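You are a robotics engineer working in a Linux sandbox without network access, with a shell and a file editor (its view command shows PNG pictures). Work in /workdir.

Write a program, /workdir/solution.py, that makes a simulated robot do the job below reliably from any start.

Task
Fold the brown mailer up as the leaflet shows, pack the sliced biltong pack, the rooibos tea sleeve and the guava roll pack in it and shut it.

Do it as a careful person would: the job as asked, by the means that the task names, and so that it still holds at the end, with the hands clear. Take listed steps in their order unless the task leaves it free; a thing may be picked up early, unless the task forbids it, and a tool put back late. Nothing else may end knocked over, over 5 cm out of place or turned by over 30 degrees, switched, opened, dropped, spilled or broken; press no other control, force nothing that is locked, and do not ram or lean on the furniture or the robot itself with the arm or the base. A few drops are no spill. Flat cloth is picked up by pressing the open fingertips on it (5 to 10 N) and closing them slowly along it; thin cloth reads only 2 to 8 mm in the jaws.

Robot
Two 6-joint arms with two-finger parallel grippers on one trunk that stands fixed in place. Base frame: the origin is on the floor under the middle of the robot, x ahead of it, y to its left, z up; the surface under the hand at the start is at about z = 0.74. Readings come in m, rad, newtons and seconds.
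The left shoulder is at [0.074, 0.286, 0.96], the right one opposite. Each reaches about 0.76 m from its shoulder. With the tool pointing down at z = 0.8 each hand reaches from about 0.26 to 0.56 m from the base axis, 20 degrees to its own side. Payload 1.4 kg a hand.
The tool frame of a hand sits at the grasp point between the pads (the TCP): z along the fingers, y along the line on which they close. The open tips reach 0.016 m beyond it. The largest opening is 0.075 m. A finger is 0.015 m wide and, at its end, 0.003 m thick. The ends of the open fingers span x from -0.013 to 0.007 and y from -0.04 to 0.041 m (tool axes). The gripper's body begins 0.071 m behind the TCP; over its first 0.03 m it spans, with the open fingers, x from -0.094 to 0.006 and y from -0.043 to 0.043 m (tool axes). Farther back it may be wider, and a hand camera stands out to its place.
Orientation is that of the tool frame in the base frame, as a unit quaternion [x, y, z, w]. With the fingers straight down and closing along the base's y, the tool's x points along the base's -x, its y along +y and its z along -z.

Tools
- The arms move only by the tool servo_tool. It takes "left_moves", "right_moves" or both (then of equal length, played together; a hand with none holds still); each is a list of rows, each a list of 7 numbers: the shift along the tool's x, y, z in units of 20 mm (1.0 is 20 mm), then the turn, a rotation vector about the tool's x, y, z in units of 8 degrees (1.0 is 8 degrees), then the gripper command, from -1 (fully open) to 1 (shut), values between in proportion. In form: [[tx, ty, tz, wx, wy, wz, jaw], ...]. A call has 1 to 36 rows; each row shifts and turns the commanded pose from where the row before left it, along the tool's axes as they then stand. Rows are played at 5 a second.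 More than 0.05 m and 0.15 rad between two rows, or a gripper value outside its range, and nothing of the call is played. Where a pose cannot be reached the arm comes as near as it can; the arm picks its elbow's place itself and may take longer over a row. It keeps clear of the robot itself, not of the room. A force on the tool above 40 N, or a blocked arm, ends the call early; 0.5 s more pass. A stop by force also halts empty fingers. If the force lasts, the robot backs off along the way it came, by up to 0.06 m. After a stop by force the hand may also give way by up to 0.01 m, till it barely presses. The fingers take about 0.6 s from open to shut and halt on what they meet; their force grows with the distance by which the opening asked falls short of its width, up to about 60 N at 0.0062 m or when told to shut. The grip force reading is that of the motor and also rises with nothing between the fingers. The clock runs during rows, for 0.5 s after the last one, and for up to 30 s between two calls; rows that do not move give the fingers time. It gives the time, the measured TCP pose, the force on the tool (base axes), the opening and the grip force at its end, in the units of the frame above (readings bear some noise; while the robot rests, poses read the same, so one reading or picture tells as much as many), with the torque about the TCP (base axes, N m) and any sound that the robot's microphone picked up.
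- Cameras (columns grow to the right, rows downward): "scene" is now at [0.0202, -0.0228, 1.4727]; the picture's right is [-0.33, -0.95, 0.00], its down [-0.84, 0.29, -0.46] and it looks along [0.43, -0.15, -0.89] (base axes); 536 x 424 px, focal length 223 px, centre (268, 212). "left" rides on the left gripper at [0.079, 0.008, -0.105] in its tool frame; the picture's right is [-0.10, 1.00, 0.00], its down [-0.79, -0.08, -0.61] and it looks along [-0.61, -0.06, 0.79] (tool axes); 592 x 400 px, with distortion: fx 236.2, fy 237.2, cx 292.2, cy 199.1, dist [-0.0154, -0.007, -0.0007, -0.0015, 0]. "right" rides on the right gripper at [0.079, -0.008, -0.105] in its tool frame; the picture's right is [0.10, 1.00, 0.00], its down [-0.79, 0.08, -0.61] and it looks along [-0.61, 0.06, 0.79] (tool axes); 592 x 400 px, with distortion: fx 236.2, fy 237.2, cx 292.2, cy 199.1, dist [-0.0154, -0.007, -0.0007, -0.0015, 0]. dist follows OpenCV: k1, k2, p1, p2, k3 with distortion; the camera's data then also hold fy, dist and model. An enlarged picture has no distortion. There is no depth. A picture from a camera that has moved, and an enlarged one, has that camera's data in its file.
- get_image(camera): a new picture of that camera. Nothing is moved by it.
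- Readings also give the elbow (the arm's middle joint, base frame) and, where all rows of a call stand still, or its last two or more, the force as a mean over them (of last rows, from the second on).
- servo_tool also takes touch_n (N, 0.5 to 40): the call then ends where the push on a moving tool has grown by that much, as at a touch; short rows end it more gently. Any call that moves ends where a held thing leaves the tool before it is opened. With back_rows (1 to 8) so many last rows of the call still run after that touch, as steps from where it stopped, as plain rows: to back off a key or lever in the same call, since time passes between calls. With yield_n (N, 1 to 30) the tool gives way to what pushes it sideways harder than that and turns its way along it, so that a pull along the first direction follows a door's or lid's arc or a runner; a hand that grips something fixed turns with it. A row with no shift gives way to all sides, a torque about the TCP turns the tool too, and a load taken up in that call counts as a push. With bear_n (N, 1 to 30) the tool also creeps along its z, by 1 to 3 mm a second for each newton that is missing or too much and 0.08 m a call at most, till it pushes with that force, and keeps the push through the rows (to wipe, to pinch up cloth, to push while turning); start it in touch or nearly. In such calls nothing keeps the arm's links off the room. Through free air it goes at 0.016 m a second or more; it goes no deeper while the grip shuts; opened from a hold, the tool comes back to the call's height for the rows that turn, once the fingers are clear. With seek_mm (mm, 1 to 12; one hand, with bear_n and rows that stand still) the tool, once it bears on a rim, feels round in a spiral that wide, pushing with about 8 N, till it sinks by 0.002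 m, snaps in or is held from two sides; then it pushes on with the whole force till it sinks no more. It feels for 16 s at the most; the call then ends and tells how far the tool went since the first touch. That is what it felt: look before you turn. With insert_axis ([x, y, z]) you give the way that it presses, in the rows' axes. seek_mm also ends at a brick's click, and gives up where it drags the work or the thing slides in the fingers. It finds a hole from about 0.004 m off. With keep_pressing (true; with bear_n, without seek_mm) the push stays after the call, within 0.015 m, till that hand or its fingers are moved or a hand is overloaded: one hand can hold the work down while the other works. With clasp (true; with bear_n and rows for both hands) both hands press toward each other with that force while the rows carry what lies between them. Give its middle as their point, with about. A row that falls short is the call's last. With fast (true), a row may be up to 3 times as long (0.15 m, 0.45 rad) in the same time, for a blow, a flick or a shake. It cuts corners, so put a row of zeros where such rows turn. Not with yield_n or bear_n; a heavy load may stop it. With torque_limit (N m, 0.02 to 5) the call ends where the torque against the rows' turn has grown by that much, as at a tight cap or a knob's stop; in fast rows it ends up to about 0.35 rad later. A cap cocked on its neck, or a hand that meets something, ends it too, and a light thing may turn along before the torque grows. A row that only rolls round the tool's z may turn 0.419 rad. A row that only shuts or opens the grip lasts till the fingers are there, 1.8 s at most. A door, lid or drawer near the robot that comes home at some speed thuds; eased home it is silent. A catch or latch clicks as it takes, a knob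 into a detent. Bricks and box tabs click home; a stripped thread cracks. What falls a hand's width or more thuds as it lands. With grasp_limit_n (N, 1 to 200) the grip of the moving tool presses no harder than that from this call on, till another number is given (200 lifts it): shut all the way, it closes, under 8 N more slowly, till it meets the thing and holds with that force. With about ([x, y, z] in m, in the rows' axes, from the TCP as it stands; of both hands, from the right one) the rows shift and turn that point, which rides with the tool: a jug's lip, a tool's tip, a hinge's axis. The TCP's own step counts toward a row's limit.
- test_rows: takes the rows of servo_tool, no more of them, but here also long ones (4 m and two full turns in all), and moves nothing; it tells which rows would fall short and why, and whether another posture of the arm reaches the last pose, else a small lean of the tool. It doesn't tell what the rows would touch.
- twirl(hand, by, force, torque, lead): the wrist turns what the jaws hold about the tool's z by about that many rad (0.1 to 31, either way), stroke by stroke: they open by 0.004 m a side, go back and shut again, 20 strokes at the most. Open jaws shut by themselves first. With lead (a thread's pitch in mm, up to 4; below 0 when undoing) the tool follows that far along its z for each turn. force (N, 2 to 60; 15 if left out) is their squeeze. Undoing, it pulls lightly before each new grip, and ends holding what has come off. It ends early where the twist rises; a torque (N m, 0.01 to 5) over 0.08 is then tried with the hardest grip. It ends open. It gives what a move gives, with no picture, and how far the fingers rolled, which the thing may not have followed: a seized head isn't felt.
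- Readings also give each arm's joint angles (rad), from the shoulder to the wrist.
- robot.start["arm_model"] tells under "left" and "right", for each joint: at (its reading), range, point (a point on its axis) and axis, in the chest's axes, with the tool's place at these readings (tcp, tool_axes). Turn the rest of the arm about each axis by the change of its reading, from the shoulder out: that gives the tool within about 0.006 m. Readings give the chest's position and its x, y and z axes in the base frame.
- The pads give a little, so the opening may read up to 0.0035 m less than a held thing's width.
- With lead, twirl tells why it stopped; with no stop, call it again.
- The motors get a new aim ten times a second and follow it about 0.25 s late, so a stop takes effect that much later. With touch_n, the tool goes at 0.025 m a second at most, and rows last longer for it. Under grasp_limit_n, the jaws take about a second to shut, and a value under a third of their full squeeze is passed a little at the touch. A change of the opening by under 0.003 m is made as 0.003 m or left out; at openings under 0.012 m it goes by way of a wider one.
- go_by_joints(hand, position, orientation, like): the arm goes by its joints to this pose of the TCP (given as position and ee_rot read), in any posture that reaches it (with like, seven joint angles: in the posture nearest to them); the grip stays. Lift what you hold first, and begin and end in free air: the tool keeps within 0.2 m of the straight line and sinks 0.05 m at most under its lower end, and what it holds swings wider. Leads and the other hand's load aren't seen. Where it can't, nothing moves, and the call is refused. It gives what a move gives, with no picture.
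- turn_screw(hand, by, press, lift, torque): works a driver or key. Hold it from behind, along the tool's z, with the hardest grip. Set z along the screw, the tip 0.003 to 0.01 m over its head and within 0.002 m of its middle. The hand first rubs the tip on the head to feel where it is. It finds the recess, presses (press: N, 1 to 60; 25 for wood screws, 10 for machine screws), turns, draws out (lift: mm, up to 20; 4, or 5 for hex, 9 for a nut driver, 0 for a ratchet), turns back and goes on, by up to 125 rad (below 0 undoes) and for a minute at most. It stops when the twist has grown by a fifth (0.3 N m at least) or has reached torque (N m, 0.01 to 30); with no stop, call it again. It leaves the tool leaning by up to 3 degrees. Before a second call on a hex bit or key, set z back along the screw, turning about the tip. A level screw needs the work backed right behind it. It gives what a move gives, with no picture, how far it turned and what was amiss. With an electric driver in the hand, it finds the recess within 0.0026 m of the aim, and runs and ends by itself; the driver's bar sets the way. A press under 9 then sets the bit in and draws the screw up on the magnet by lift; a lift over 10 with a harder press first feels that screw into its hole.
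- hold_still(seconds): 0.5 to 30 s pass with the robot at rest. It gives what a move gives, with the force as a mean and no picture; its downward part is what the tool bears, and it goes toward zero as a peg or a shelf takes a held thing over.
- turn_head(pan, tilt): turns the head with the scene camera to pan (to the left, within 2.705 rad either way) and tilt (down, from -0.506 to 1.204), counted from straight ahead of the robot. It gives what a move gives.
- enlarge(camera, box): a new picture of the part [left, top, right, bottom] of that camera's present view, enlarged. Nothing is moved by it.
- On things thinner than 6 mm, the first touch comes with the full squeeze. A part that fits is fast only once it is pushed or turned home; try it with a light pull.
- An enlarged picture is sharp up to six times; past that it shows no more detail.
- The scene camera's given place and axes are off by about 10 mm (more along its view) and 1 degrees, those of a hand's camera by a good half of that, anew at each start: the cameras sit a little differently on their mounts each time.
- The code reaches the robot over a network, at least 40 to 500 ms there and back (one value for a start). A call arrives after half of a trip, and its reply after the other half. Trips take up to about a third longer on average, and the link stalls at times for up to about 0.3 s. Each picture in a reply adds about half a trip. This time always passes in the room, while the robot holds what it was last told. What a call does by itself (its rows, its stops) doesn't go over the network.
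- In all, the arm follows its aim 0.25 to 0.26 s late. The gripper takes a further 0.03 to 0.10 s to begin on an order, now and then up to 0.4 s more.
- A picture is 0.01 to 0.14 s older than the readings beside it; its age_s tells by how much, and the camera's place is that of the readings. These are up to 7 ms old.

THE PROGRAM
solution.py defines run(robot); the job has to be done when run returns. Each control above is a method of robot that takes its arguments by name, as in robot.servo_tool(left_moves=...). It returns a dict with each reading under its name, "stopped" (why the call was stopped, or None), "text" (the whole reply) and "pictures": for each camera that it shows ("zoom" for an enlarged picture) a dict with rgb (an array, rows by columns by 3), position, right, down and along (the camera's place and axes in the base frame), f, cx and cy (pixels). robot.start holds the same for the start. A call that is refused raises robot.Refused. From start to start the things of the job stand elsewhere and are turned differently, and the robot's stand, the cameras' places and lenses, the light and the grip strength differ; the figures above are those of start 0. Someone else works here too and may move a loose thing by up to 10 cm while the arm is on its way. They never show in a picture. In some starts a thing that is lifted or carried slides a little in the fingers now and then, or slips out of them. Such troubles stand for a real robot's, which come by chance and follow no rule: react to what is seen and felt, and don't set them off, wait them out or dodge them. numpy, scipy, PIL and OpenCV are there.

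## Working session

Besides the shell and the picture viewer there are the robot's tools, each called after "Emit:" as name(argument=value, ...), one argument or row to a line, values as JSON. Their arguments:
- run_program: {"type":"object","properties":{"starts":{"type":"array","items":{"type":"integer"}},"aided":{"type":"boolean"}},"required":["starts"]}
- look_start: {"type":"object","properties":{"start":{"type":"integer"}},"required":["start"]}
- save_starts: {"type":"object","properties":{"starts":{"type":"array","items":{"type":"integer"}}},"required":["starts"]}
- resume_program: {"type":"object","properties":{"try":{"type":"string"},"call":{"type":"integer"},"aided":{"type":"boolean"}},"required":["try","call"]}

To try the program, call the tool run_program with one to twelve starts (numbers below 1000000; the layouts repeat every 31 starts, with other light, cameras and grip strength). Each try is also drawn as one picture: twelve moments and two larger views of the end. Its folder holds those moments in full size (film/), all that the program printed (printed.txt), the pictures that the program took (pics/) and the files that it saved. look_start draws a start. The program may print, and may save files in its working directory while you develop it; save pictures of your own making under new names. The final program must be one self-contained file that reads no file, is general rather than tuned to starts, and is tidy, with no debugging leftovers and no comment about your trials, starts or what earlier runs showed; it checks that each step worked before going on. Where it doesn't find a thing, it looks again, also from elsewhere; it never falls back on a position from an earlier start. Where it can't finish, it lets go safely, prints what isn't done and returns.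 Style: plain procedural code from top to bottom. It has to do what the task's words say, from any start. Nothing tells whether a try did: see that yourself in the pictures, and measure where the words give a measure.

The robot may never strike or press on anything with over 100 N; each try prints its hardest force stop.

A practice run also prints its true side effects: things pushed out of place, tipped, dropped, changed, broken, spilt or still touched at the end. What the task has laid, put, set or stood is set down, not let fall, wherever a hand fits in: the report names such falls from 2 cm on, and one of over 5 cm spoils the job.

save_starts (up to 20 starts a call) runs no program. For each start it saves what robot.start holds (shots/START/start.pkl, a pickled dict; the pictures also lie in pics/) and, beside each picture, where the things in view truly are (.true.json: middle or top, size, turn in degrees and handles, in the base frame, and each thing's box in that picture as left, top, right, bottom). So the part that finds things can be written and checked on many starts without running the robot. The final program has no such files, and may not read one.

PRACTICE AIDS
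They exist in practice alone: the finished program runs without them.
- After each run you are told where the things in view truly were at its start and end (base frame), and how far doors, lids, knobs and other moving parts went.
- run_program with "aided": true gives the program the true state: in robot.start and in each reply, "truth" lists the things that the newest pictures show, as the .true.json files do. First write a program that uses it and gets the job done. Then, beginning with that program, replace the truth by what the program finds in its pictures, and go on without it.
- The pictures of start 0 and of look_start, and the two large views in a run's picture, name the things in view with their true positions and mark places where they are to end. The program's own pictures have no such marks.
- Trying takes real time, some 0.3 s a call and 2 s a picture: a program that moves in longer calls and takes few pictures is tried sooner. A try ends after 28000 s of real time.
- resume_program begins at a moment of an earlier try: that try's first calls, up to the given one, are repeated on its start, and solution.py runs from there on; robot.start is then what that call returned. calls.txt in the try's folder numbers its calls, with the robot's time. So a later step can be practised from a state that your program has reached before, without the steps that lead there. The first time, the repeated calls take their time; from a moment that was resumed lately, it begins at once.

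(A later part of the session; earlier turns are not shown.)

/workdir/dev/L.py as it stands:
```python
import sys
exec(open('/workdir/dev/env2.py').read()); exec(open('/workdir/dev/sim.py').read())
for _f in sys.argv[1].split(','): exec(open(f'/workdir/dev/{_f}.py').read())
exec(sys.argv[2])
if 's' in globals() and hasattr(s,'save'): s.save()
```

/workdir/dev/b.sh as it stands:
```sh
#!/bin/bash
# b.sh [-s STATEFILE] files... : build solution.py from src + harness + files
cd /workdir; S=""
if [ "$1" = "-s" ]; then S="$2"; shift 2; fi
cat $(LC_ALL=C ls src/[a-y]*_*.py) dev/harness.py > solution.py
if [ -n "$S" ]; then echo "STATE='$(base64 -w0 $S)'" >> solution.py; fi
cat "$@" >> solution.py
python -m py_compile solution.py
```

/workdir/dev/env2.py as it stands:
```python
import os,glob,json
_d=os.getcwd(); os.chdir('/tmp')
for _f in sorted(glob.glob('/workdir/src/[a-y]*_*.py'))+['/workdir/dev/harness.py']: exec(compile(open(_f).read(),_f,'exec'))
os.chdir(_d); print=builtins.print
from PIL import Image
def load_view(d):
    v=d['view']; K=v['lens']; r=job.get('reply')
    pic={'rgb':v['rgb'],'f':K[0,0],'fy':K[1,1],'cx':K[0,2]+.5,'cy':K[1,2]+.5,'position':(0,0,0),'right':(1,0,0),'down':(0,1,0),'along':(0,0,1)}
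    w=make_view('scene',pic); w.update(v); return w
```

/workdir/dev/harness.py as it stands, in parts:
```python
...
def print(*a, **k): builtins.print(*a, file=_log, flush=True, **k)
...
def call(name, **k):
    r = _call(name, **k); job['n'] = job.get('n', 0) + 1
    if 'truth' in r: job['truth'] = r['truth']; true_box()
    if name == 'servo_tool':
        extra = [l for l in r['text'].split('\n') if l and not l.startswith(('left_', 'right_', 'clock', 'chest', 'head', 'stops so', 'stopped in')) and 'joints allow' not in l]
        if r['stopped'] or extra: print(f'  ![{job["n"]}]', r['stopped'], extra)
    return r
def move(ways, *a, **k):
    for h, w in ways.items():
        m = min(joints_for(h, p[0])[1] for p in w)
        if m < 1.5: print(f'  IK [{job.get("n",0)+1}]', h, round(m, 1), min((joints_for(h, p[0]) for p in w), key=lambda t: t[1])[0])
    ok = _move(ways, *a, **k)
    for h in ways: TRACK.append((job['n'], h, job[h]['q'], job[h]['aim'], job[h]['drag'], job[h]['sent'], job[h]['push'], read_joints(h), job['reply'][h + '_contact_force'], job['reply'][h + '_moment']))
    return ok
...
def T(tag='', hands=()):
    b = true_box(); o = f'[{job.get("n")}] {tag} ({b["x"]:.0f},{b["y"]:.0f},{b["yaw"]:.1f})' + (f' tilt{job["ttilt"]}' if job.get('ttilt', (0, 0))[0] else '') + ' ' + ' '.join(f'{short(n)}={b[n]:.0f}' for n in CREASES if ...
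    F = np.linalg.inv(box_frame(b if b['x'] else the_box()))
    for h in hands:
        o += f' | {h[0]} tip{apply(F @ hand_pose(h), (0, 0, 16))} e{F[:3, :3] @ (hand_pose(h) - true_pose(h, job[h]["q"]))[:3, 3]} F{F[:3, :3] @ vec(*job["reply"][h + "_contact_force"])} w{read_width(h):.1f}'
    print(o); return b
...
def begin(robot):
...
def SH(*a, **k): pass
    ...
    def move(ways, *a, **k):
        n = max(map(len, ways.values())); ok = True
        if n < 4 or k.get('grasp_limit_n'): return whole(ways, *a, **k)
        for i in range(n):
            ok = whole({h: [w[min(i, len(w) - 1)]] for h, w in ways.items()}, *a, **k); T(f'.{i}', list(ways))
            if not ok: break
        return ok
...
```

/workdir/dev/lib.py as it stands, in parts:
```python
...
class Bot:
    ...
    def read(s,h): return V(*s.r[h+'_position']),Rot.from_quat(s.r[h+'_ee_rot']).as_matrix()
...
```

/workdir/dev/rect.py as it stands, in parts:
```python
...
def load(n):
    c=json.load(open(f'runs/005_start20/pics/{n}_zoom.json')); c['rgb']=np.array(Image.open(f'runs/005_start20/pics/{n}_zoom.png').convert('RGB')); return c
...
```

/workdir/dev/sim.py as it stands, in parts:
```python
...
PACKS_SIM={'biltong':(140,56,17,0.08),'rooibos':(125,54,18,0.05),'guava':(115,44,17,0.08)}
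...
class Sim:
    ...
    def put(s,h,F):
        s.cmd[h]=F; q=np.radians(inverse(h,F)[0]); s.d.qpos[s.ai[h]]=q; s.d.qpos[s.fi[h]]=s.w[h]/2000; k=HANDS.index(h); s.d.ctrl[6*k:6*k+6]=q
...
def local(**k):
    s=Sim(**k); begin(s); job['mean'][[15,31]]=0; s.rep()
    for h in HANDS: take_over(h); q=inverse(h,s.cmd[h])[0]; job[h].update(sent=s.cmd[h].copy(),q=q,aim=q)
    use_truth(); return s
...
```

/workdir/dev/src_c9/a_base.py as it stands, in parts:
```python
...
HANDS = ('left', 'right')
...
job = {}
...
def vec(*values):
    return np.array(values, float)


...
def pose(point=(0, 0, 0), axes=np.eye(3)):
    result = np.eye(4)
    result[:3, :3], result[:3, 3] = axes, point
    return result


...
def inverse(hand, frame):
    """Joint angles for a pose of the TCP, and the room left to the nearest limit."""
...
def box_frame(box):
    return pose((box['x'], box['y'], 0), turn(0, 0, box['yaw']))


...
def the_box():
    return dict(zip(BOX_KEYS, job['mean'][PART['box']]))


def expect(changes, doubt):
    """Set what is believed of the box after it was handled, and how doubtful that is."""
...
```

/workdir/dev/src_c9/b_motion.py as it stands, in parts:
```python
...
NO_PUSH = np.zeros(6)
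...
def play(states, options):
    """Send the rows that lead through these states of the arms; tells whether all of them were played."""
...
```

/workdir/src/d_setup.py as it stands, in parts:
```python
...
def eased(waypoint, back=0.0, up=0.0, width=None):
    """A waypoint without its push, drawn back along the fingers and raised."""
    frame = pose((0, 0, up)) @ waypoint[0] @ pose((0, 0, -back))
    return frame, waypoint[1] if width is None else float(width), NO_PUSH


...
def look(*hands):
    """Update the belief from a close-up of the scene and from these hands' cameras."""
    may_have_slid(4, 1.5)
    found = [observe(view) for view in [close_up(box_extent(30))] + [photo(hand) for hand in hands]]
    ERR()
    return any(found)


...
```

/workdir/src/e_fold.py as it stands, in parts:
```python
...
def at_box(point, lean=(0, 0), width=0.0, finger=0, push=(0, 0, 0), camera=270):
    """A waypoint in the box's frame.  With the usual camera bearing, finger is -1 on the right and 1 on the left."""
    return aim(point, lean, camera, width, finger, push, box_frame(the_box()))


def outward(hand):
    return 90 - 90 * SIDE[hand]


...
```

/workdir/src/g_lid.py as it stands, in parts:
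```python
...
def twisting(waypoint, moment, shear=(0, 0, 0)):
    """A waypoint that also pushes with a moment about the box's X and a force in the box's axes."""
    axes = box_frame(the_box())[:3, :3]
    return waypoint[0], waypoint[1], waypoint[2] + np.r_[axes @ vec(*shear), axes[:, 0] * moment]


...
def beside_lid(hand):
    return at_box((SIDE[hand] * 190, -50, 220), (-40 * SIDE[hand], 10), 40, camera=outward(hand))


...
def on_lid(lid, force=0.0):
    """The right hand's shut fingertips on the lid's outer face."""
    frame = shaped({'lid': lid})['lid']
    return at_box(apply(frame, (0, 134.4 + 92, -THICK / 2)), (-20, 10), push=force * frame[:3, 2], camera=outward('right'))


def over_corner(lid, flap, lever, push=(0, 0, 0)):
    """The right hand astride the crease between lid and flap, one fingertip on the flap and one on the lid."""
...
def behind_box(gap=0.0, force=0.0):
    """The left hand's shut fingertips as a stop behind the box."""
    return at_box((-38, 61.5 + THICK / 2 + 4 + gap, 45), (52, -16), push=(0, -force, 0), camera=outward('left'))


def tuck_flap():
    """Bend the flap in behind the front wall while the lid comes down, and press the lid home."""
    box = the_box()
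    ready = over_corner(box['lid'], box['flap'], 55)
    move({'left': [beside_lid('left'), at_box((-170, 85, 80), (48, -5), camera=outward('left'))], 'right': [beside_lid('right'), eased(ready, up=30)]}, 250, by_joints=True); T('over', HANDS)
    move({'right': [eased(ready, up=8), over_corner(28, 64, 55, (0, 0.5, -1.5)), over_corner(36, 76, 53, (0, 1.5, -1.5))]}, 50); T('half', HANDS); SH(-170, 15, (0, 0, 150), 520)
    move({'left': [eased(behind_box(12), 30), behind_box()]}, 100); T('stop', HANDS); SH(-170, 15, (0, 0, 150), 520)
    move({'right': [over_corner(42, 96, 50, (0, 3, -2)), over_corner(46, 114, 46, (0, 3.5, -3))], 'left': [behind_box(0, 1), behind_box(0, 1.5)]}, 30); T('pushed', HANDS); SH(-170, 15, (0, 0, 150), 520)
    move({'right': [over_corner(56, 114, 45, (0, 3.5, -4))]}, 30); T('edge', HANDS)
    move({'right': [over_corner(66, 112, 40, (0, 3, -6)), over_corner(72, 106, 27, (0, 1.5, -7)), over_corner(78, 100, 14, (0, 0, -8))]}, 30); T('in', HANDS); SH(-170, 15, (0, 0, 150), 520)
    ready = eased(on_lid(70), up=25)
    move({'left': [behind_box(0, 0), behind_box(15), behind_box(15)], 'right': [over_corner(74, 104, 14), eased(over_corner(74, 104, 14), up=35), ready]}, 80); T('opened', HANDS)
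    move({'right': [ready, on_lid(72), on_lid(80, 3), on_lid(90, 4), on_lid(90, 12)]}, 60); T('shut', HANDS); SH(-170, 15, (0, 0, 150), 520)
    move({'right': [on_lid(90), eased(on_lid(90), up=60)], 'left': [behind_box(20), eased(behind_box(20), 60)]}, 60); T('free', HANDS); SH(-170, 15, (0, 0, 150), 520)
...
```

```bash
cd /workdir; for d in runs/*; do f=$(find $d -name log.txt | head -1); [ -n "$f" ] && grep -H -E "\] (shut|free) .*lid=" $f | sed -E 's/runs.//; s/\/.*log.txt//' | cut -c1-200; done | tail -30; ls runs | tail -30
```

```text
039_start29:[104] free (350,-8,-90.0) front=88 back=90 lid=-6 Lt=14 Li=2 Lfe=88 Lbe=90 Ro=68 Rt=58 Ri=41 Rfe=88 Rbe=89 | l tip[-99.9  34.   34.3] e[ 2.9 -4.9  4.5] F[ 0.1 -1.5 11.2] w2.1 | r tip[98.8 
040_start29:[101] free (350,-7,-89.7) front=88 back=90 lid=-6 Lt=14 Li=2 Lfe=88 Lbe=90 Ro=89 Rt=81 Ri=88 Rfe=90 Rbe=90 | l tip[-100.1   34.2   34.3] e[ 1.6 -5.3  4.5] F[-1.6 -2.1 14.1] w2.1 | r tip[10
041_start29:[103] free (353,-6,-90.5) front=88 back=90 lid=-6 Lt=14 Li=2 Lfe=88 Lbe=91 Ro=90 Rt=78 Ri=102 Rfe=90 Rbe=90 | l tip[-98.9  32.9  34.1] e[ 2.3 -2.2  4.2] F[-0.2  0.5  9.3] w2.1 | r tip[106.
042_start29:[96] free (352,-8,-88.9) front=88 back=90 lid=-6 Lt=14 Li=2 Lfe=88 Lbe=89 Ro=90 Rt=69 Ri=110 Rfe=90 Rbe=90 | r tip[109.3 -16.2  83.8] e[ 10.8  -8.2 -11.1] F[-1.5  1.5 -1.4] w30.4
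042_start29:[102] free (352,-8,-88.9) front=88 back=90 lid=-6 Lt=14 Li=2 Lfe=88 Lbe=89 Ro=90 Rt=69 Ri=109 Rfe=90 Rbe=90 | r tip[108.3 -17.   82.1] e[ 12.3  -8.9 -12.9] F[ 0.   0.  -1.1] w24.4
043_start29:[98] free (350,-5,-90.0) front=88 back=90 lid=-6 Lt=14 Li=2 Lfe=88 Lbe=91 Ro=90 Rt=70 Ri=108 Rfe=90 Rbe=90 | r tip[99.1 -4.2 95.8] e[-1.5 -0.8  0.7] F[-0.  -1.7 -1.6] w29.4
043_start29:[104] free (324,99,-117.5) front=92 back=89 lid=-16 Lt=14 Li=2 Lfe=88 Lbe=134 Ro=90 Rt=50 Ri=63 Rfe=90 Rbe=89 Rw=-15 | r tip[181.7 130.  108.1] e[12.6 16.3 13. ] F[4.8 6.1 5.5] w23.9
044_start29:[98] free (349,-5,-90.0) front=88 back=90 lid=-6 Lt=14 Li=2 Lfe=88 Lbe=91 Ro=51 Rt=52 Ri=58 Rfe=87 Rbe=89 | r tip[ 99.3 -10.3  88.9] e[-1.3  0.2  0.8] F[-0.7 -1.3 -1.7] w29.4
044_start29:[104] free (350,-5,-90.0) front=88 back=90 lid=-6 Lt=14 Li=2 Lfe=88 Lbe=91 Ro=45 Rt=52 Ri=58 Rfe=87 Rbe=90 | r tip[ 99.6 -11.8  95.2] e[ 0.5 -0.4  0.1] F[-1.1  1.6 -2.1] w0.0
045_start29:[104] free (350,-6,-90.3) front=88 back=90 lid=-6 Lt=13 Li=2 Lfe=88 Lbe=91 Ro=90 Rt=80 Ri=100 Rfe=90 Rbe=90 | r tip[99.   0.3 16.7] e[-0.6  3.   1.6] F[ 0.4 -0.7  0.1] w29.6
047_start29:[100] free (345,-4,-92.8) front=88 back=90 lid=-6 Lt=14 Li=2 Lfe=88 Lbe=93 Ro=68 Rt=59 Ri=48 Rfe=88 Rbe=89 | l tip[-98.5  34.4  34.4] e[ 2.4 -4.7  4.6] F[ 0.2 -1.1 12.4] w2.1 | r tip[103.8
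048_start29:[101] free (348,-6,-91.9) tilt(1, 1) front=88 back=90 lid=-6 Lt=14 Li=2 Lfe=88 Lbe=92 Ro=58 Rt=52 Ri=62 Rfe=88 Rbe=89 | l tip[-99.5  35.1  36.4] e[ 2.3 -0.   0.3] F[-0.6 -0.2  1.4] w2.1 | 
052_start29:[113] free (321,-59,-90.4) tilt(13, 64) front=88 back=85 lid=-2 Lo=34 Lt=68 Lfe=88 Lbe=89 Ro=90 Rt=83 Ri=97 Rfe=90 Rbe=90 | l tip[-167.   -14.7   72.7] e[-15.9 -29.1 -36.7] F[-5.2 -1.  -0.
060_start29:[158] shut (446,9,-131.3) tilt(1, 2) front=90 back=91 lid=44 flap=-4 Lo=90 Lt=90 Li=89 Lfe=90 Lbe=90 Lw=119 Ro=90 Rt=92 Ri=87 Rfe=90 Rbe=90 | l tip[-112.4  -20.3    3.9] e[-53.   19.7  57.
060_start29:[159] free (447,10,-131.3) tilt(1, 2) front=90 back=91 lid=45 flap=-3 Lo=90 Lt=90 Li=89 Lfe=90 Lbe=90 Lw=119 Ro=90 Rt=92 Ri=87 Rfe=90 Rbe=90 | l tip[-110.2  -20.     3.2] e[-60.5  25.1  67
061_start29:[159] shut (374,5,-91.4) tilt(3, 3) front=88 back=91 lid=68 flap=104 Lo=90 Lt=93 Li=86 Lfe=90 Lbe=90 Lw=99 Ro=90 Rt=92 Ri=87 Rfe=90 Rbe=90 Rw=100 | l tip[-29.4  95.2  51.8] e[1.2 0.5 6.8] 
061_start29:[160] free (352,-4,-89.4) front=88 back=91 lid=67 flap=104 Lo=90 Lt=93 Li=86 Lfe=90 Lbe=90 Lw=99 Ro=90 Rt=92 Ri=87 Rfe=90 Rbe=90 Rw=100 | l tip[-33.  127.   51.2] e[ 2.6 -0.8  6.2] F[-0.1 
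062_start29:[159] shut (392,-1,-92.5) front=89 back=91 lid=91 flap=88 Lo=90 Lt=93 Li=86 Lfe=90 Lbe=90 Lw=98 Ro=90 Rt=93 Ri=87 Rfe=90 Rbe=90 Rw=100 | l tip[-34.9  80.3  50.1] e[ 1.8 -1.4  5.1] F[-1.4 -
062_start29:[160] free (392,-1,-92.5) front=89 back=91 lid=91 flap=88 Lo=90 Lt=93 Li=86 Lfe=90 Lbe=90 Lw=98 Ro=90 Rt=93 Ri=87 Rfe=90 Rbe=90 Rw=100 | l tip[-80.5  98.9  85.6] e[ 3.  -1.7  5.7] F[ 1.4 -
069_start0:[190] free (404,4,-90.0) front=89 back=88 lid=-2 Lo=90 Lt=86 Li=93 Lfe=90 Lbe=90 Ro=90 Rt=87 Ri=92 Rfe=90 Rbe=90 | l tip[-93.6 -20.9 109.8] e[-1.8 -2.  -0.3] F[-0.4 -0.3 -2. ] w0.0 | r tip[
069_start0:[272] shut (419,-7,-87.0) front=91 back=91 lid=87 flap=46 Lo=90 Lt=85 Li=95 Lfe=90 Lbe=90 Lw=99 Ro=90 Rt=87 Ri=93 Rfe=90 Rbe=90 Rw=99 | l tip[-39.6  56.3  45. ] e[-0.5 -1.8 -0. ] F[-0.4 -2.
069_start0:[273] free (419,-7,-87.0) front=91 back=91 lid=61 flap=54 Lo=90 Lt=85 Li=95 Lfe=90 Lbe=90 Lw=99 Ro=90 Rt=87 Ri=93 Rfe=90 Rbe=90 Rw=99 | l tip[-83.5  76.   79.2] e[ 1.2 -3.6 -0.8] F[-0.4 -4.
069_start14:[202] free (378,-17,-88.0) front=90 back=88 lid=-2 Lo=51 Lt=43 Li=43 Lfe=87 Lbe=87 Ro=90 Rt=79 Ri=100 Rfe=90 Rbe=90 | l tip[-119.2    5.8   99.6] e[ -6.2  -3.9 -10.2] F[-0.5 -0.2 -1.2] w0.
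069_start20:[197] free (404,-3,-92.0) front=89 back=87 lid=-2 Lo=90 Lt=90 Li=90 Lfe=90 Lbe=90 Ro=90 Rt=94 Ri=86 Rfe=90 Rbe=90 | l tip[-99.8 -23.5 109.6] e[ 0.4 -0.7 -0.4] F[-0.7 -0.7 -0.9] w0.0 | r ti
069_start20:[277] shut (355,-34,-104.5) tilt(36, 52) front=90 back=85 lid=57 flap=103 Lo=90 Lt=88 Li=91 Lfe=90 Lbe=90 Lw=100 Ro=90 Rt=93 Ri=86 Rfe=90 Rbe=90 Rw=100 | l tip[-98.3  99.1  46.1] e[ 0.  -2
069_start20:[278] free (348,-53,-96.3) tilt(12, 22) front=90 back=88 lid=11 flap=103 Lo=90 Lt=88 Li=91 Lfe=90 Lbe=90 Lw=100 Ro=90 Rt=93 Ri=86 Rfe=90 Rbe=90 Rw=100 | l tip[-147.9  132.1   81.9] e[ 2.6 
049_start29
050_start29
051_start29
052_start29
053_start29
054_start29
055_start29
056_start29
057_start29
058_start29
059_start29
060_start29
061_start29
062_start29
063_start29
064_start29
065_start12
065_start16
065_start25
065_start27
065_start4
065_start7
066_start29
067_start0
067_start20
068_start0
069_start0
069_start14
069_start20
069_start8
```

```bash
cd /workdir; python - <<'E'
import json,glob
f=sorted(glob.glob('shots/*/pics/*scene*.true.json'))[0]
d=json.load(open(f))
d=d if isinstance(d,list) else d.get('things',d)
for t in d:
    if any(k in t['name'] for k in ('lid','flap','leaflet')) or t['name']=='brown mailer': print(t)
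E
ls runs/069_start0
```

```text
{'name': 'brown mailer', 'centre': [0.308, -0.052, 0.741], 'size': [0.206, 0.123, 0.003], 'yaw': -102.0, 'tilt': 0, 'foot_top_z': [0.74, 0.743], 'box': [222, 215, 285, 256]}
calls.txt
film
film.png
in205.pkl
in217.pkl
in229.pkl
log.txt
obs004.jpg
obs004.pkl
obs006.jpg
obs006.pkl
obs007.jpg
obs007.pkl
obs009.jpg
obs009.pkl
obs010.jpg
obs010.pkl
obs012.jpg
obs012.pkl
obs013.jpg
obs013.pkl
obs015.jpg
obs015.pkl
obs016.jpg
obs016.pkl
obs018.jpg
obs018.pkl
obs019.jpg
obs019.pkl
obs021.jpg
obs021.pkl
obs022.jpg
obs022.pkl
obs043.jpg
obs043.pkl
obs047.jpg
obs047.pkl
obs051.jpg
obs051.pkl
obs052.jpg
obs052.pkl
obs059.jpg
obs059.pkl
obs064.jpg
obs064.pkl
obs071.jpg
obs071.pkl
obs076.jpg
obs076.pkl
obs083.jpg
obs083.pkl
obs090.jpg
obs090.pkl
obs105.jpg
obs105.pkl
obs112.jpg
obs112.pkl
obs124.jpg
obs124.pkl
obs131.jpg
obs131.pkl
obs137.jpg
obs137.pkl
obs141.jpg
obs141.pkl
obs149.jpg
obs149.pkl
obs160.jpg
obs160.pkl
obs178.jpg
obs178.pkl
obs194.jpg
obs194.pkl
obs201.jpg
obs201.pkl
obs213.jpg
obs213.pkl
obs225.jpg
obs225.pkl
obs231.jpg
obs231.pkl
obs263.jpg
obs263.pkl
pics
pk029.pkl
pk034.pkl
pk036.pkl
pk041.pkl
pk196.pkl
pk208.pkl
pk220.pkl
printed.txt
solution.py
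state022.pkl
state041.pkl
state052.pkl
state090.pkl
state112.pkl
state141.pkl
state160.pkl
state194.pkl
state230.pkl
state263.pkl
state273.pkl
```

```bash
cd /workdir; ls pics | head -50; ls runs/069_start0/film; tail -15 runs/069_start0/calls.txt | cut -c1-200; cat runs/069_start0/printed.txt | tail
```

```text
all0.png
all1.png
leaf.png
m.png
m0.png
m1.png
rect.png
top0.png
top1.png
00_0s.png
01_20s.png
02_46s.png
03_75s.png
04_100s.png
05_130s.png
06_162s.png
07_225s.png
08_301s.png
09_396s.png
10_493s.png
11_584s.png
259 554.6 s servo_tool
260 556.5 s servo_tool
261 557.7 s servo_tool
262 557.9 s enlarge
263 558.1 s get_image
264 561.2 s servo_tool
265 564.5 s servo_tool
266 566.8 s servo_tool
267 570.0 s servo_tool
268 572.1 s servo_tool
269 573.6 s servo_tool
270 576.1 s servo_tool
271 578.4 s servo_tool
272 581.3 s servo_tool
273 583.6 s servo_tool
```

View /workdir/runs/069_start0/film.png

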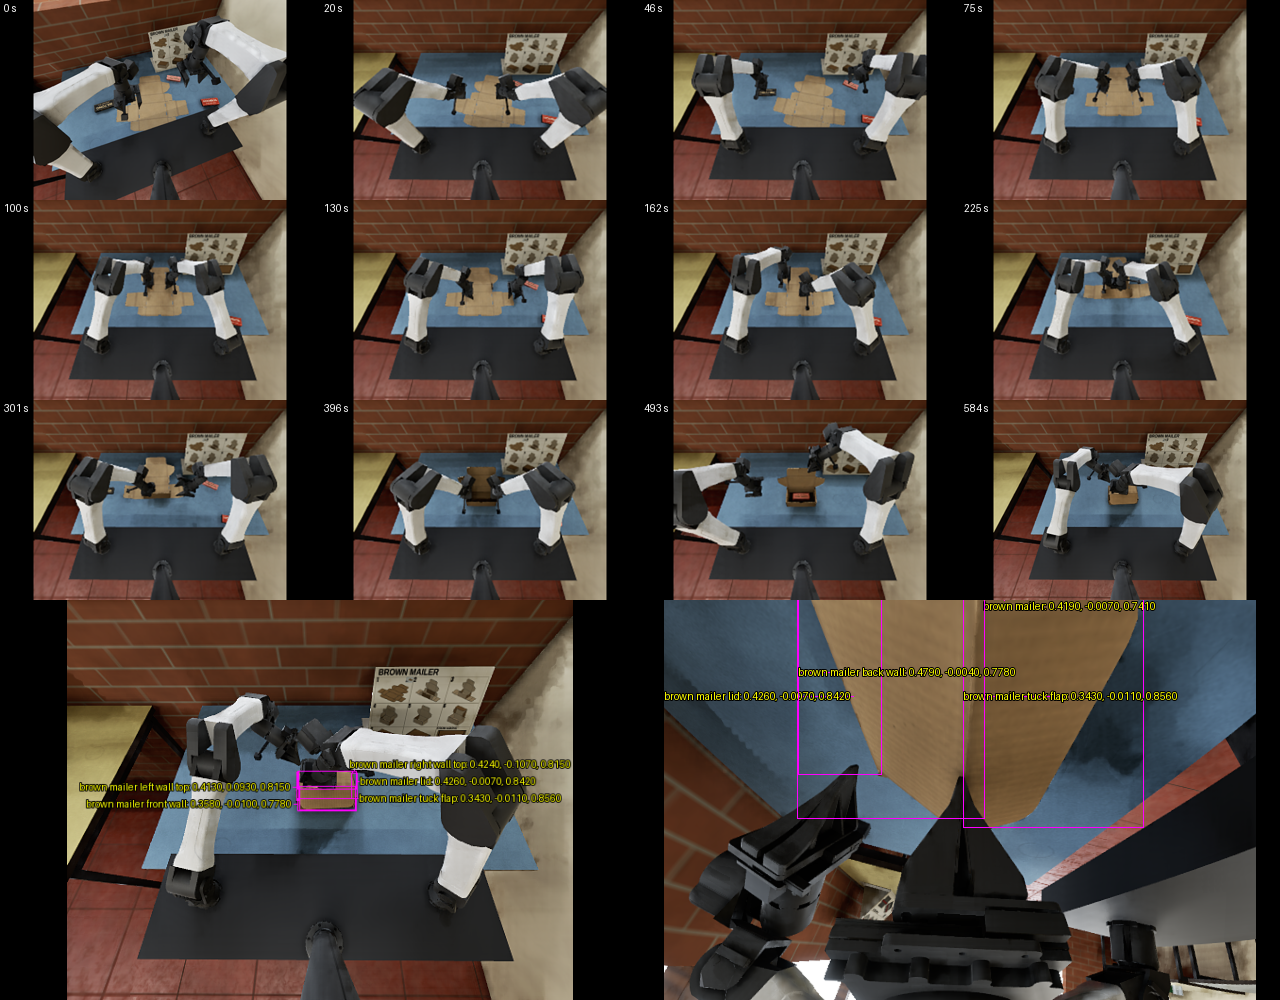

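View /workdir/pics/leaf.png

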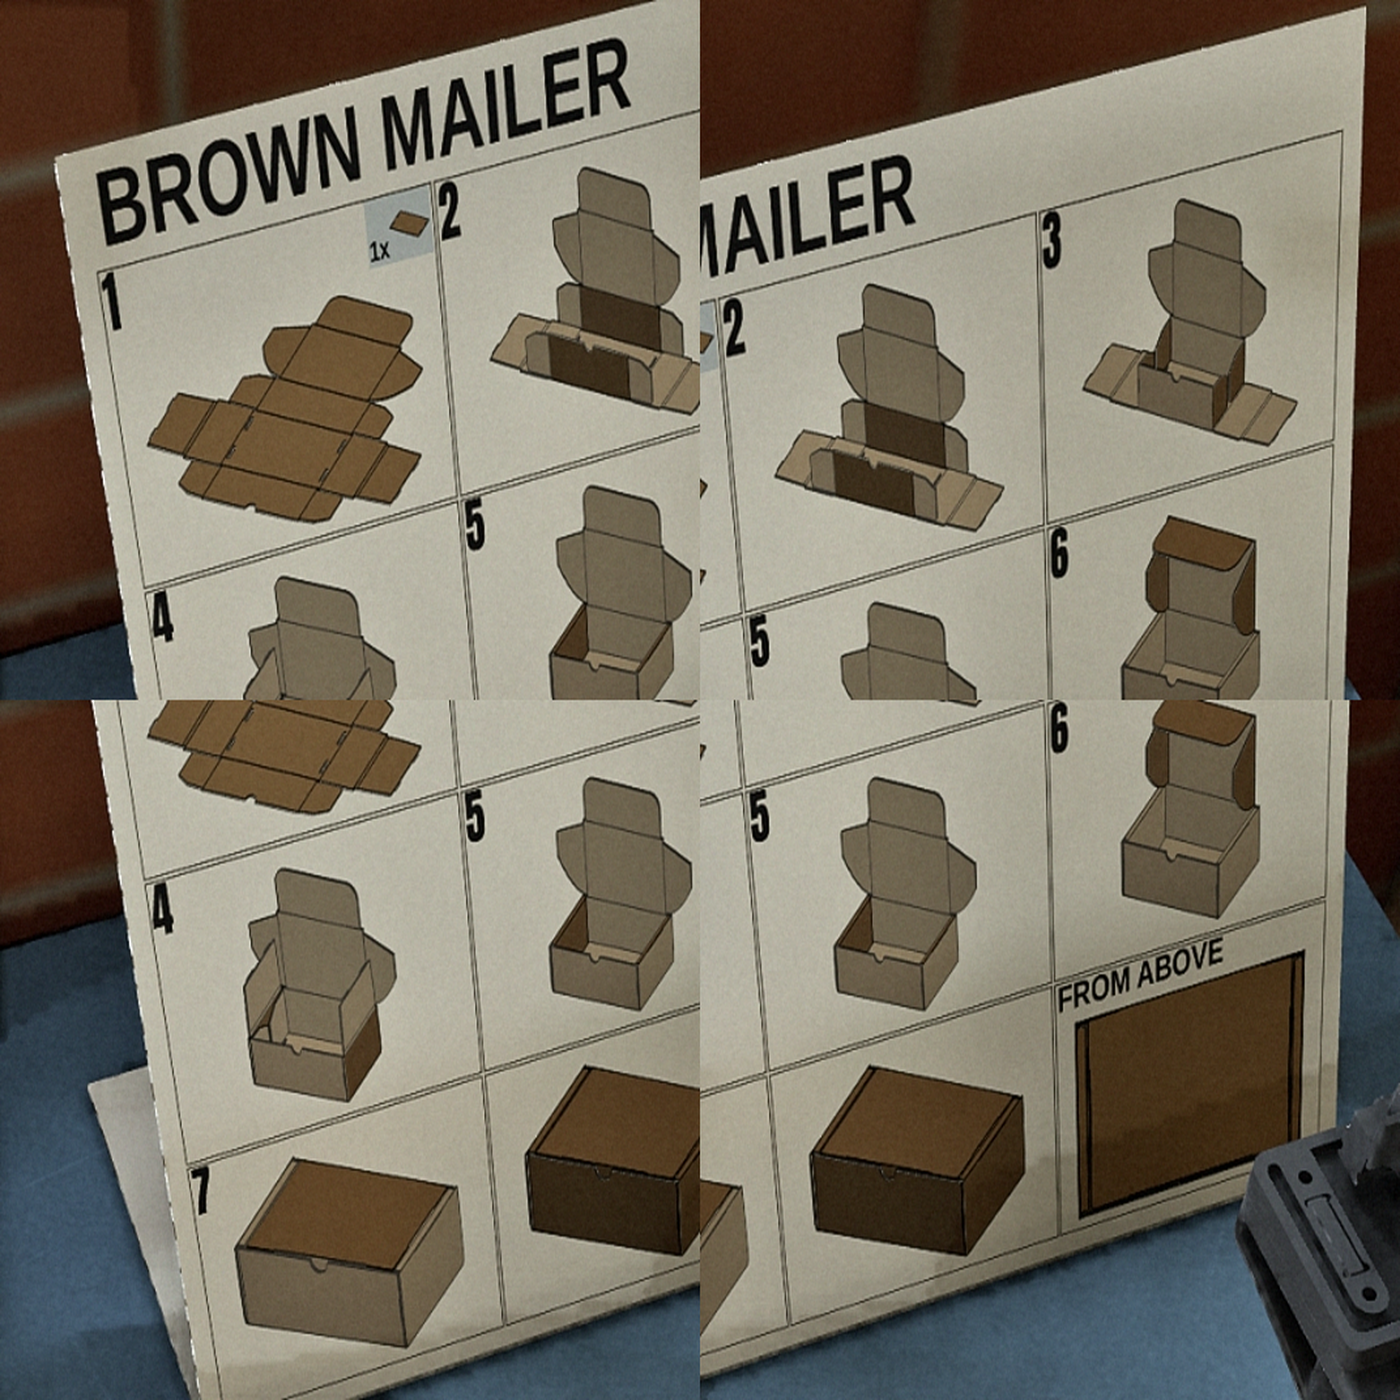

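```bash
cd /workdir; python - <<'E'
s=open('src/g_lid.py').read()
i=s.index('def tuck_flap')
new='''def rear_finger(waypoint, width, shift=(0, 0, 0), push=(0, 0, 0)):
    """The hand opened about its finger on the lid, and shifted in the box's axes."""
    frame = pose(box_frame(the_box())[:3, :3] @ vec(*shift)) @ waypoint[0] @ pose((0, (width - waypoint[1]) / 2, 0))
    return twisting((frame, float(width), NO_PUSH), 0, push)


def tuck_flap():
    """Bend the flap in behind the front wall while the lid comes most of the way down; tells whether it went in."""
    lid, flap = the_box()['lid'], the_box()['flap']
    half = max(lid + 3, 36)
    ready = over_corner(lid, flap, LEV)
    move({'left': [beside_lid('left'), at_box((-170, 85, 80), (48, -5), camera=outward('left'))],
          'right': [beside_lid('right'), eased(ready, up=30)]}, 250, by_joints=True); T('over', HANDS)
    move({'right': [eased(ready, up=8), over_corner((lid + half) / 2, (flap + 76) / 2, LEV, (0, 0.5, -1.5)),
                    over_corner(half, 76, LEV, (0, 1.5, -1.5))]}, 50); T('half', HANDS); SH(-170, 15, (0, 0, 150), 520)
    move({'left': [eased(behind_box(12), 30), behind_box()]}, 100); T('stop', HANDS)
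    move({'right': [over_corner(42, 96, LEV, (0, 3, -2)), over_corner(46, 114, 45, (0, 3.5, -3))],
          'left': [behind_box(0, 1), behind_box(0, 1.5)]}, 30); T('pushed', HANDS); SH(-170, 15, (0, 0, 150), 520)
    move({'right': [over_corner(56, 114, 45, (0, 3.5, -4))]}, 30); T('edge', HANDS)
    low = over_corner(70, 110, 33, (0, 2, -6.5))
    move({'right': [over_corner(66, 112, 40, (0, 3, -6)), low]}, 30); T('in', HANDS); SH(-170, 15, (0, 0, 150), 520)
    move({'right': [rear_finger(low, 75, push=(0, -1, -5))] * 2, 'left': [behind_box()]}, 30); T('opened', HANDS); SH(-170, 15, (0, 0, 150), 520)
    move({'right': [rear_finger(low, 75, (0, -8, -10), (0, -2, -6))]}, 30); T('down', HANDS); SH(-170, 15, (0, 0, 150), 520)
    move({'right': [rear_finger(low, 75, (0, -8, -5)), rear_finger(low, 75, (0, -12, 60))], 'left': [behind_box(15), eased(behind_box(20), 60)]}, 60); T('off', HANDS); SH(-170, 15, (0, 0, 150), 520)


def press_lid():
    ready = eased(on_lid(the_box()['lid']), up=25)
    move({'right': [ready, ready, on_lid(the_box()['lid']), on_lid(90, 4), on_lid(90, 12)]}, 60); T('shut', HANDS)
    move({'right': [on_lid(90), eased(on_lid(90), up=60)]}, 60); T('free', HANDS)
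WHOLD = 3
LEV = 46
'''
open('src/g_lid.py','w').write(s[:i]+new)
E
cat > dev/k1.py <<'E'
def tuck_state(x=400,lid=15,flap=50,dl=0,df=0,dx=0,dy=0,dyaw=0,**k):
    s=local(x=x,y=0,tray=1,packs={n:(x,0,90) for n in PACKS_SIM},sets={'left wing':(100,90),'right wing':(100,90),'lid':lid,'flap':flap},**k)
    b=the_box(); expect({'lid':b['lid']+dl,'flap':b['flap']+df,'x':b['x']+dx,'y':b['y']+dy,'yaw':b['yaw']+dyaw},1)
    for h in HANDS:
        s.put(h,beside_lid(h)[0]); q=inverse(h,s.cmd[h])[0]; job[h].update(sent=s.cmd[h].copy(),q=q,aim=q)
    s.play(None,0.3); return s
E
time python dev/L.py k1 "s=tuck_state(); tuck_flap(); use_truth(); press_lid()" | sed -E 's/(front|back|Lo|Lt|Li|Lfe|Lbe|Ro|Rt|Ri|Rfe|Rbe)=(89|90|91) //g' | cut -c1-230
```

```text
[1] over (400,-0,-90.0) lid=16 flap=50 Lw=92 Rw=92 | l tip[-170.7   82.9   74.6] e[-0.7 -1.9 -5.4] F[ 1.  -4.  -1.3] w-0.0 | r tip[-37.7  24.1 245.8] e[-2.7  0.2 -1.3] F[ 4.1 -5.6 -3.5] w73.2
         biltong>rooibos:1 floor>biltong:2 rooibos>guava:1
[2] half (400,0,-90.0) lid=35 flap=77 Lw=90 Rw=90 | l tip[-170.7   82.9   74.6] e[-0.7 -1.9 -5.4] F[ 1.  -4.  -1.3] w0.0 | r tip[-35.5 -13.9 156.3] e[-0.4  1.7  3.3] F[-0.2 -0.6  5.3] w73.8
         biltong>rooibos:1 floor>biltong:2 R:pad>flap:3 R:tip>flap:2 rooibos>guava:1
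[3] stop (400,-0,-90.0) lid=35 flap=77 Lw=90 Rw=90 | l tip[-36.2  66.2  45.3] e[ 1.9 -0.6  0.3] F[ 0.9  9.6 -1. ] w0.0 | r tip[-35.6 -13.6 156.3] e[-0.5  2.   3.3] F[-0.1 -0.6  5.2] w73.8
         biltong>rooibos:1 floor>biltong:2 L:tip>back:5 R:pad>flap:3 rooibos>guava:1
[4] pushed (400,-0,-90.0) lid=47 flap=106 Lw=90 Rw=90 | l tip[-36.2  66.   45.3] e[ 1.8 -0.9  0.3] F[0.5 3.3 1.4] w-0.1 | r tip[-36.2 -14.9 120.6] e[-1.  -4.3  5.6] F[-2.7  1.4  5.9] w62.6
         biltong>rooibos:2 floor>biltong:3 L:tip>back:3 R:pad>flap:6 R:pad>lid:3 rooibos>guava:1
[5] edge (400,-0,-90.0) lid=58 flap=107 Lw=90 Rw=90 | l tip[-36.3  66.3  45.3] e[ 1.8 -0.6  0.3] F[0.5 3.2 1.3] w-0.1 | r tip[-36.4 -20.7 105.5] e[-1.2 -4.2  3.6] F[-2.4 -0.3  6. ] w62.7
         biltong>rooibos:1 floor>biltong:2 L:tip>back:2 R:pad>flap:6 R:pad>lid:5 rooibos>guava:1
[6] in (400,-0,-90.1) lid=78 flap=99 Lw=90 Rw=90 | l tip[-36.5  66.4  45.8] e[ 1.7 -0.3  0.7] F[0.2 3.  1.3] w-0.1 | r tip[-36.  -27.8  84.4] e[-0.9 -5.  -3.8] F[ 3.3 -7.8  5.9] w61.7
         biltong>rooibos:2 floor>biltong:3 front>flap:3 L:finger>back:3 L:tip>back:6 R:pad>flap:7 R:pad>lid:10 rooibos>guava:1
[7] opened (400,-0,-90.1) lid=79 flap=98 Lw=90 Rw=90 | l tip[-38.5  67.3  45.1] e[-0.2  0.2  0.1] F[ 0.2 -1.5 -1.9] w0.0 | r tip[-31.  -31.   80.3] e[ 4.  -2.1 -6.3] F[-4.2  6.8  2. ] w75.1
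         biltong>rooibos:1 floor>biltong:2 front>flap:4 L:tip>back:1 R:pad>flap:1 R:pad>lid:7 R:tip>front:5 rooibos>guava:1
[8] down (400,-0,-90.0) lid=92 flap=87 Lw=90 Rw=90 | l tip[-38.5  67.5  45.1] e[-0.2  0.2  0.1] F[ 0.2 -1.5 -1.9] w0.0 | r tip[-29.6 -42.5  67.6] e[ 5.2 -5.6 -8.9] F[-1.   3.5  6.9] w75.1
         biltong>rooibos:2 floor>biltong:4 floor>flap:3 front>flap:4 R:pad>lid:8 rooibos>guava:1
[9] off (400,-0,-90.0) lid=92 flap=87 Lw=90 Rw=90 | l tip[-86.3 102.   79.7] e[-1.3  0.4 -0.2] F[  0.3 -15.6  -0.6] w-0.0 | r tip[-35.6 -40.2 148.3] e[-0.4  0.3  1.4] F[ 0.6  0.3 -2.5] w75.0
         biltong>rooibos:1 floor>biltong:2 floor>flap:3 front>flap:2 R:pad>lid:7 rooibos>guava:1
[10] shut (400,-0,-90.0) lid=92 flap=87 Lw=90 Rw=90 | l tip[-86.3 102.   79.7] e[-1.3  0.4 -0.2] F[  0.3 -15.5  -0.6] w0.0 | r tip[  0.6 -30.9  73.6] e[ 0.6  0.  -1.6] F[-0.3 -0.2 13.6] w-0.1
         biltong>rooibos:1 floor>biltong:2 floor>flap:26 front>flap:13 R:tip>lid:26 rooibos>guava:1
[11] free (400,-0,-90.0) lid=92 flap=87 Lw=90 Rw=90 | l tip[-86.2 102.   79.7] e[-1.3  0.4 -0.2] F[  0.3 -15.4  -0.6] w0.0 | r tip[ -0.  -30.2 136.5] e[0.  0.6 1.3] F[ 0.1 -0.6 -2.5] w0.0
         biltong>rooibos:1 floor>biltong:2 floor>flap:9 front>flap:2 R:tip>lid:12 rooibos>guava:1
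real	0m8.725s
user	0m7.054s
sys	0m0.181s
```

View /workdir/pics/m.png

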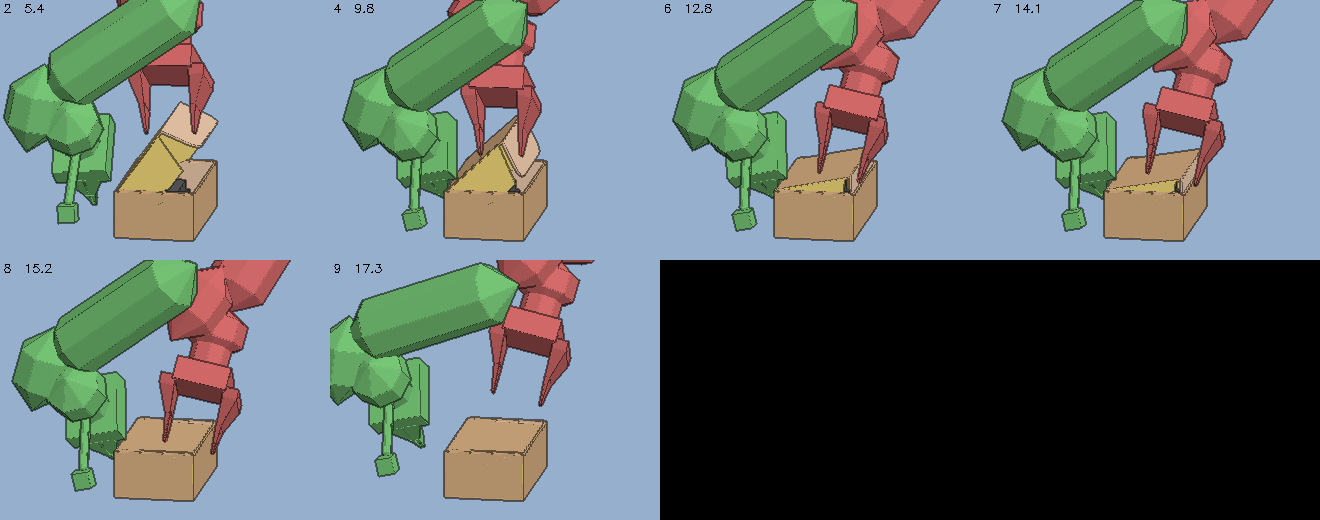

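```bash
cd /workdir; cat > dev/k2.py <<'E'
def run(robot):
    begin(robot)
    try:
        for i in range(3): call('hold_still', seconds=4); T('wait')
        look(); tuck_flap(); expect({'lid': 88, 'flap': 90}, 5); look(); press_lid()
        for i in range(2): call('hold_still', seconds=30); T('wait')
    except GiveUp as e: print('GIVE UP', e)
E
cat dev/f.sh; dev/b.sh -s runs/069_start20/state269.pkl dev/k2.py
```

```text
#!/bin/sh
sed -E -e 's/front=(89|90|91) back=(89|90|91)//; s/Lo=(89|90) Lt=[0-9]+ Li=[0-9]+ Lfe=(89|90|91) Lbe=(89|90|91)//; s/Ro=(89|90) Rt=[0-9]+ Ri=[0-9]+ Rfe=(89|90|91) Rbe=(89|90|91)//; s/[LR][fb]e=(8[5-9]|9[0-3]) ?//g; s/ \(the readings are from.*//; s/; the commanded pose is now.*//; s/biltong>rooibos:[0-9]* //; s/floor>biltong:[0-9]* //; s/rooibos>guava:[0-9]*//; s/  +/ /g' | grep -v '^ *$'
```

Emit:
resume_program(
  try="069_start20",
  call=269,
  aided=true,
)

```text
start 20: the program ran to its end; ended at 713 s after 18 calls; force stops 0; side effects: none; picture: runs/070_start20/film.png
truly, at the start (base frame, m): brown mailer middle [0.338, -0.005, 0.741], turned -90.0 degrees; sliced biltong pack middle [0.489, 0.254, 0.748], turned 97.0 degrees; brown mailer inside top [0.342, -0.005, 0.743], turned -90.0 degrees; rooibos tea sleeve middle [0.555, -0.252, 0.749], turned 84.0 degrees; guava roll pack middle [0.264, -0.362, 0.748], turned -164.0 degrees; brown mailer right inner wall middle [0.338, -0.224, 0.741], turned to 0.0 degrees (shut 90.0, open 0.0); brown mailer right wall top middle [0.338, -0.185, 0.741], turned to 0.0 degrees (shut 90.0, open 0.0); brown mailer right outer wall middle [0.338, -0.145, 0.741], turned to -0.0 degrees (shut 90.0, open 0.0); brown mailer right front ear middle [0.241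, -0.132, 0.741], turned to -0.0 degrees (shut 90.0, open 0.0); brown mailer right back ear middle [0.435, -0.132, 0.741], turned to 0.0 degrees (shut 90.0, open 0.0); brown mailer left front ear middle [0.241, 0.123, 0.741], turned to -0.0 degrees (shut 90.0, open 0.0); brown mailer left outer wall middle [0.338, 0.135, 0.741], turned to 0.0 degrees (shut 90.0, open 0.0); brown mailer front wall middle [0.24, -0.005, 0.741], turned to 0.0 degrees (shut 90.0, open 0.0); brown mailer left wall top middle [0.338, 0.175, 0.741], turned to 0.0 degrees (shut 90.0, open 0.0); brown mailer left inner wall middle [0.338, 0.214, 0.741], turned to 0.0 degrees (shut 90.0, open 0.0); brown mailer right lid wing middle [0.533, -0.124, 0.741], turned to 0.0 degrees (shut 90.0, open 0.0)
truly, at the end (base frame, m): brown mailer middle [0.396, -0.004, 0.741], turned -88.0 degrees; rooibos tea sleeve middle [0.397, -0.002, 0.769], turned -88.0 degrees; guava roll pack middle [0.395, 0.001, 0.786], turned -87.0 degrees; brown mailer lid middle [0.397, -0.004, 0.812], turned to 91.3 degrees (shut 90.0, open 0.0); brown mailer front wall middle [0.334, -0.006, 0.778], turned to 89.3 degrees (shut 90.0, open 0.0); brown mailer tuck flap middle [0.337, -0.006, 0.777], turned to 88.3 degrees (shut 90.0, open 0.0); brown mailer left wall top middle [0.393, 0.096, 0.815], turned to 88.2 degrees (shut 90.0, open 0.0); brown mailer back wall middle [0.457, -0.002, 0.778], turned to 90.9 degrees (shut 90.0, open 0.0); brown mailer left lid wing middle [0.395, 0.083, 0.785], turned to 99.6 degrees (shut 90.0, open 0.0); brown mailer left inner wall middle [0.393, 0.092, 0.779], turned to 91.3 degrees (shut 90.0, open 0.0); brown mailer left outer wall middle [0.393, 0.099, 0.778], turned to 89.6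 degrees (shut 90.0, open 0.0); brown mailer right wall top middle [0.399, -0.104, 0.814], turned to 92.7 degrees (shut 90.0, open 0.0); brown mailer right lid wing middle [0.4, -0.092, 0.785], turned to 99.8 degrees (shut 90.0, open 0.0); brown mailer right front ear middle [0.365, -0.105, 0.777], turned to 89.6 degrees (shut 90.0, open 0.0); brown mailer right inner wall middle [0.399, -0.101, 0.778], turned to 86.7 degrees (shut 90.0, open 0.0); brown mailer left front ear middle [0.359, 0.095, 0.777], turned to 89.5 degrees (shut 90.0, open 0.0)
truly, parts that move: brown mailer right inner wall turns from 90 (shut) to 0 (open) degrees: 0 at the start, 0 to 111.3 on the way, 86.7 at the end; brown mailer right wall top turns from 90 (shut) to 0 (open) degrees: 0 at the start, 0 to 94.6 on the way, 92.7 at the end; brown mailer right outer wall turns from 90 (shut) to 0 (open) degrees: -0 at the start, -0 to 90 on the way, 89.6 at the end; brown mailer right front ear turns from 90 (shut) to 0 (open) degrees: -0 at the start, -76.2 to 167.1 on the way, 89.6 at the end; brown mailer right back ear turns from 90 (shut) to 0 (open) degrees: 0 at the start, 0 to 172 on the way, 89.6 at the end; brown mailer left front ear turns from 90 (shut) to 0 (open) degrees: -0 at the start, -76.2 to 168.7 on the way, 89.5 at the end; brown mailer left outer wall turns from 90 (shut) to 0 (open) degrees: 0 at the start, 0 to 90 on the way, 89.6 at the end; brown mailer front wall turns from 90 (shut) to 0 (open) degrees: 0 at the start, 0 to 160.6 on the way, 89.3 at the end
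```

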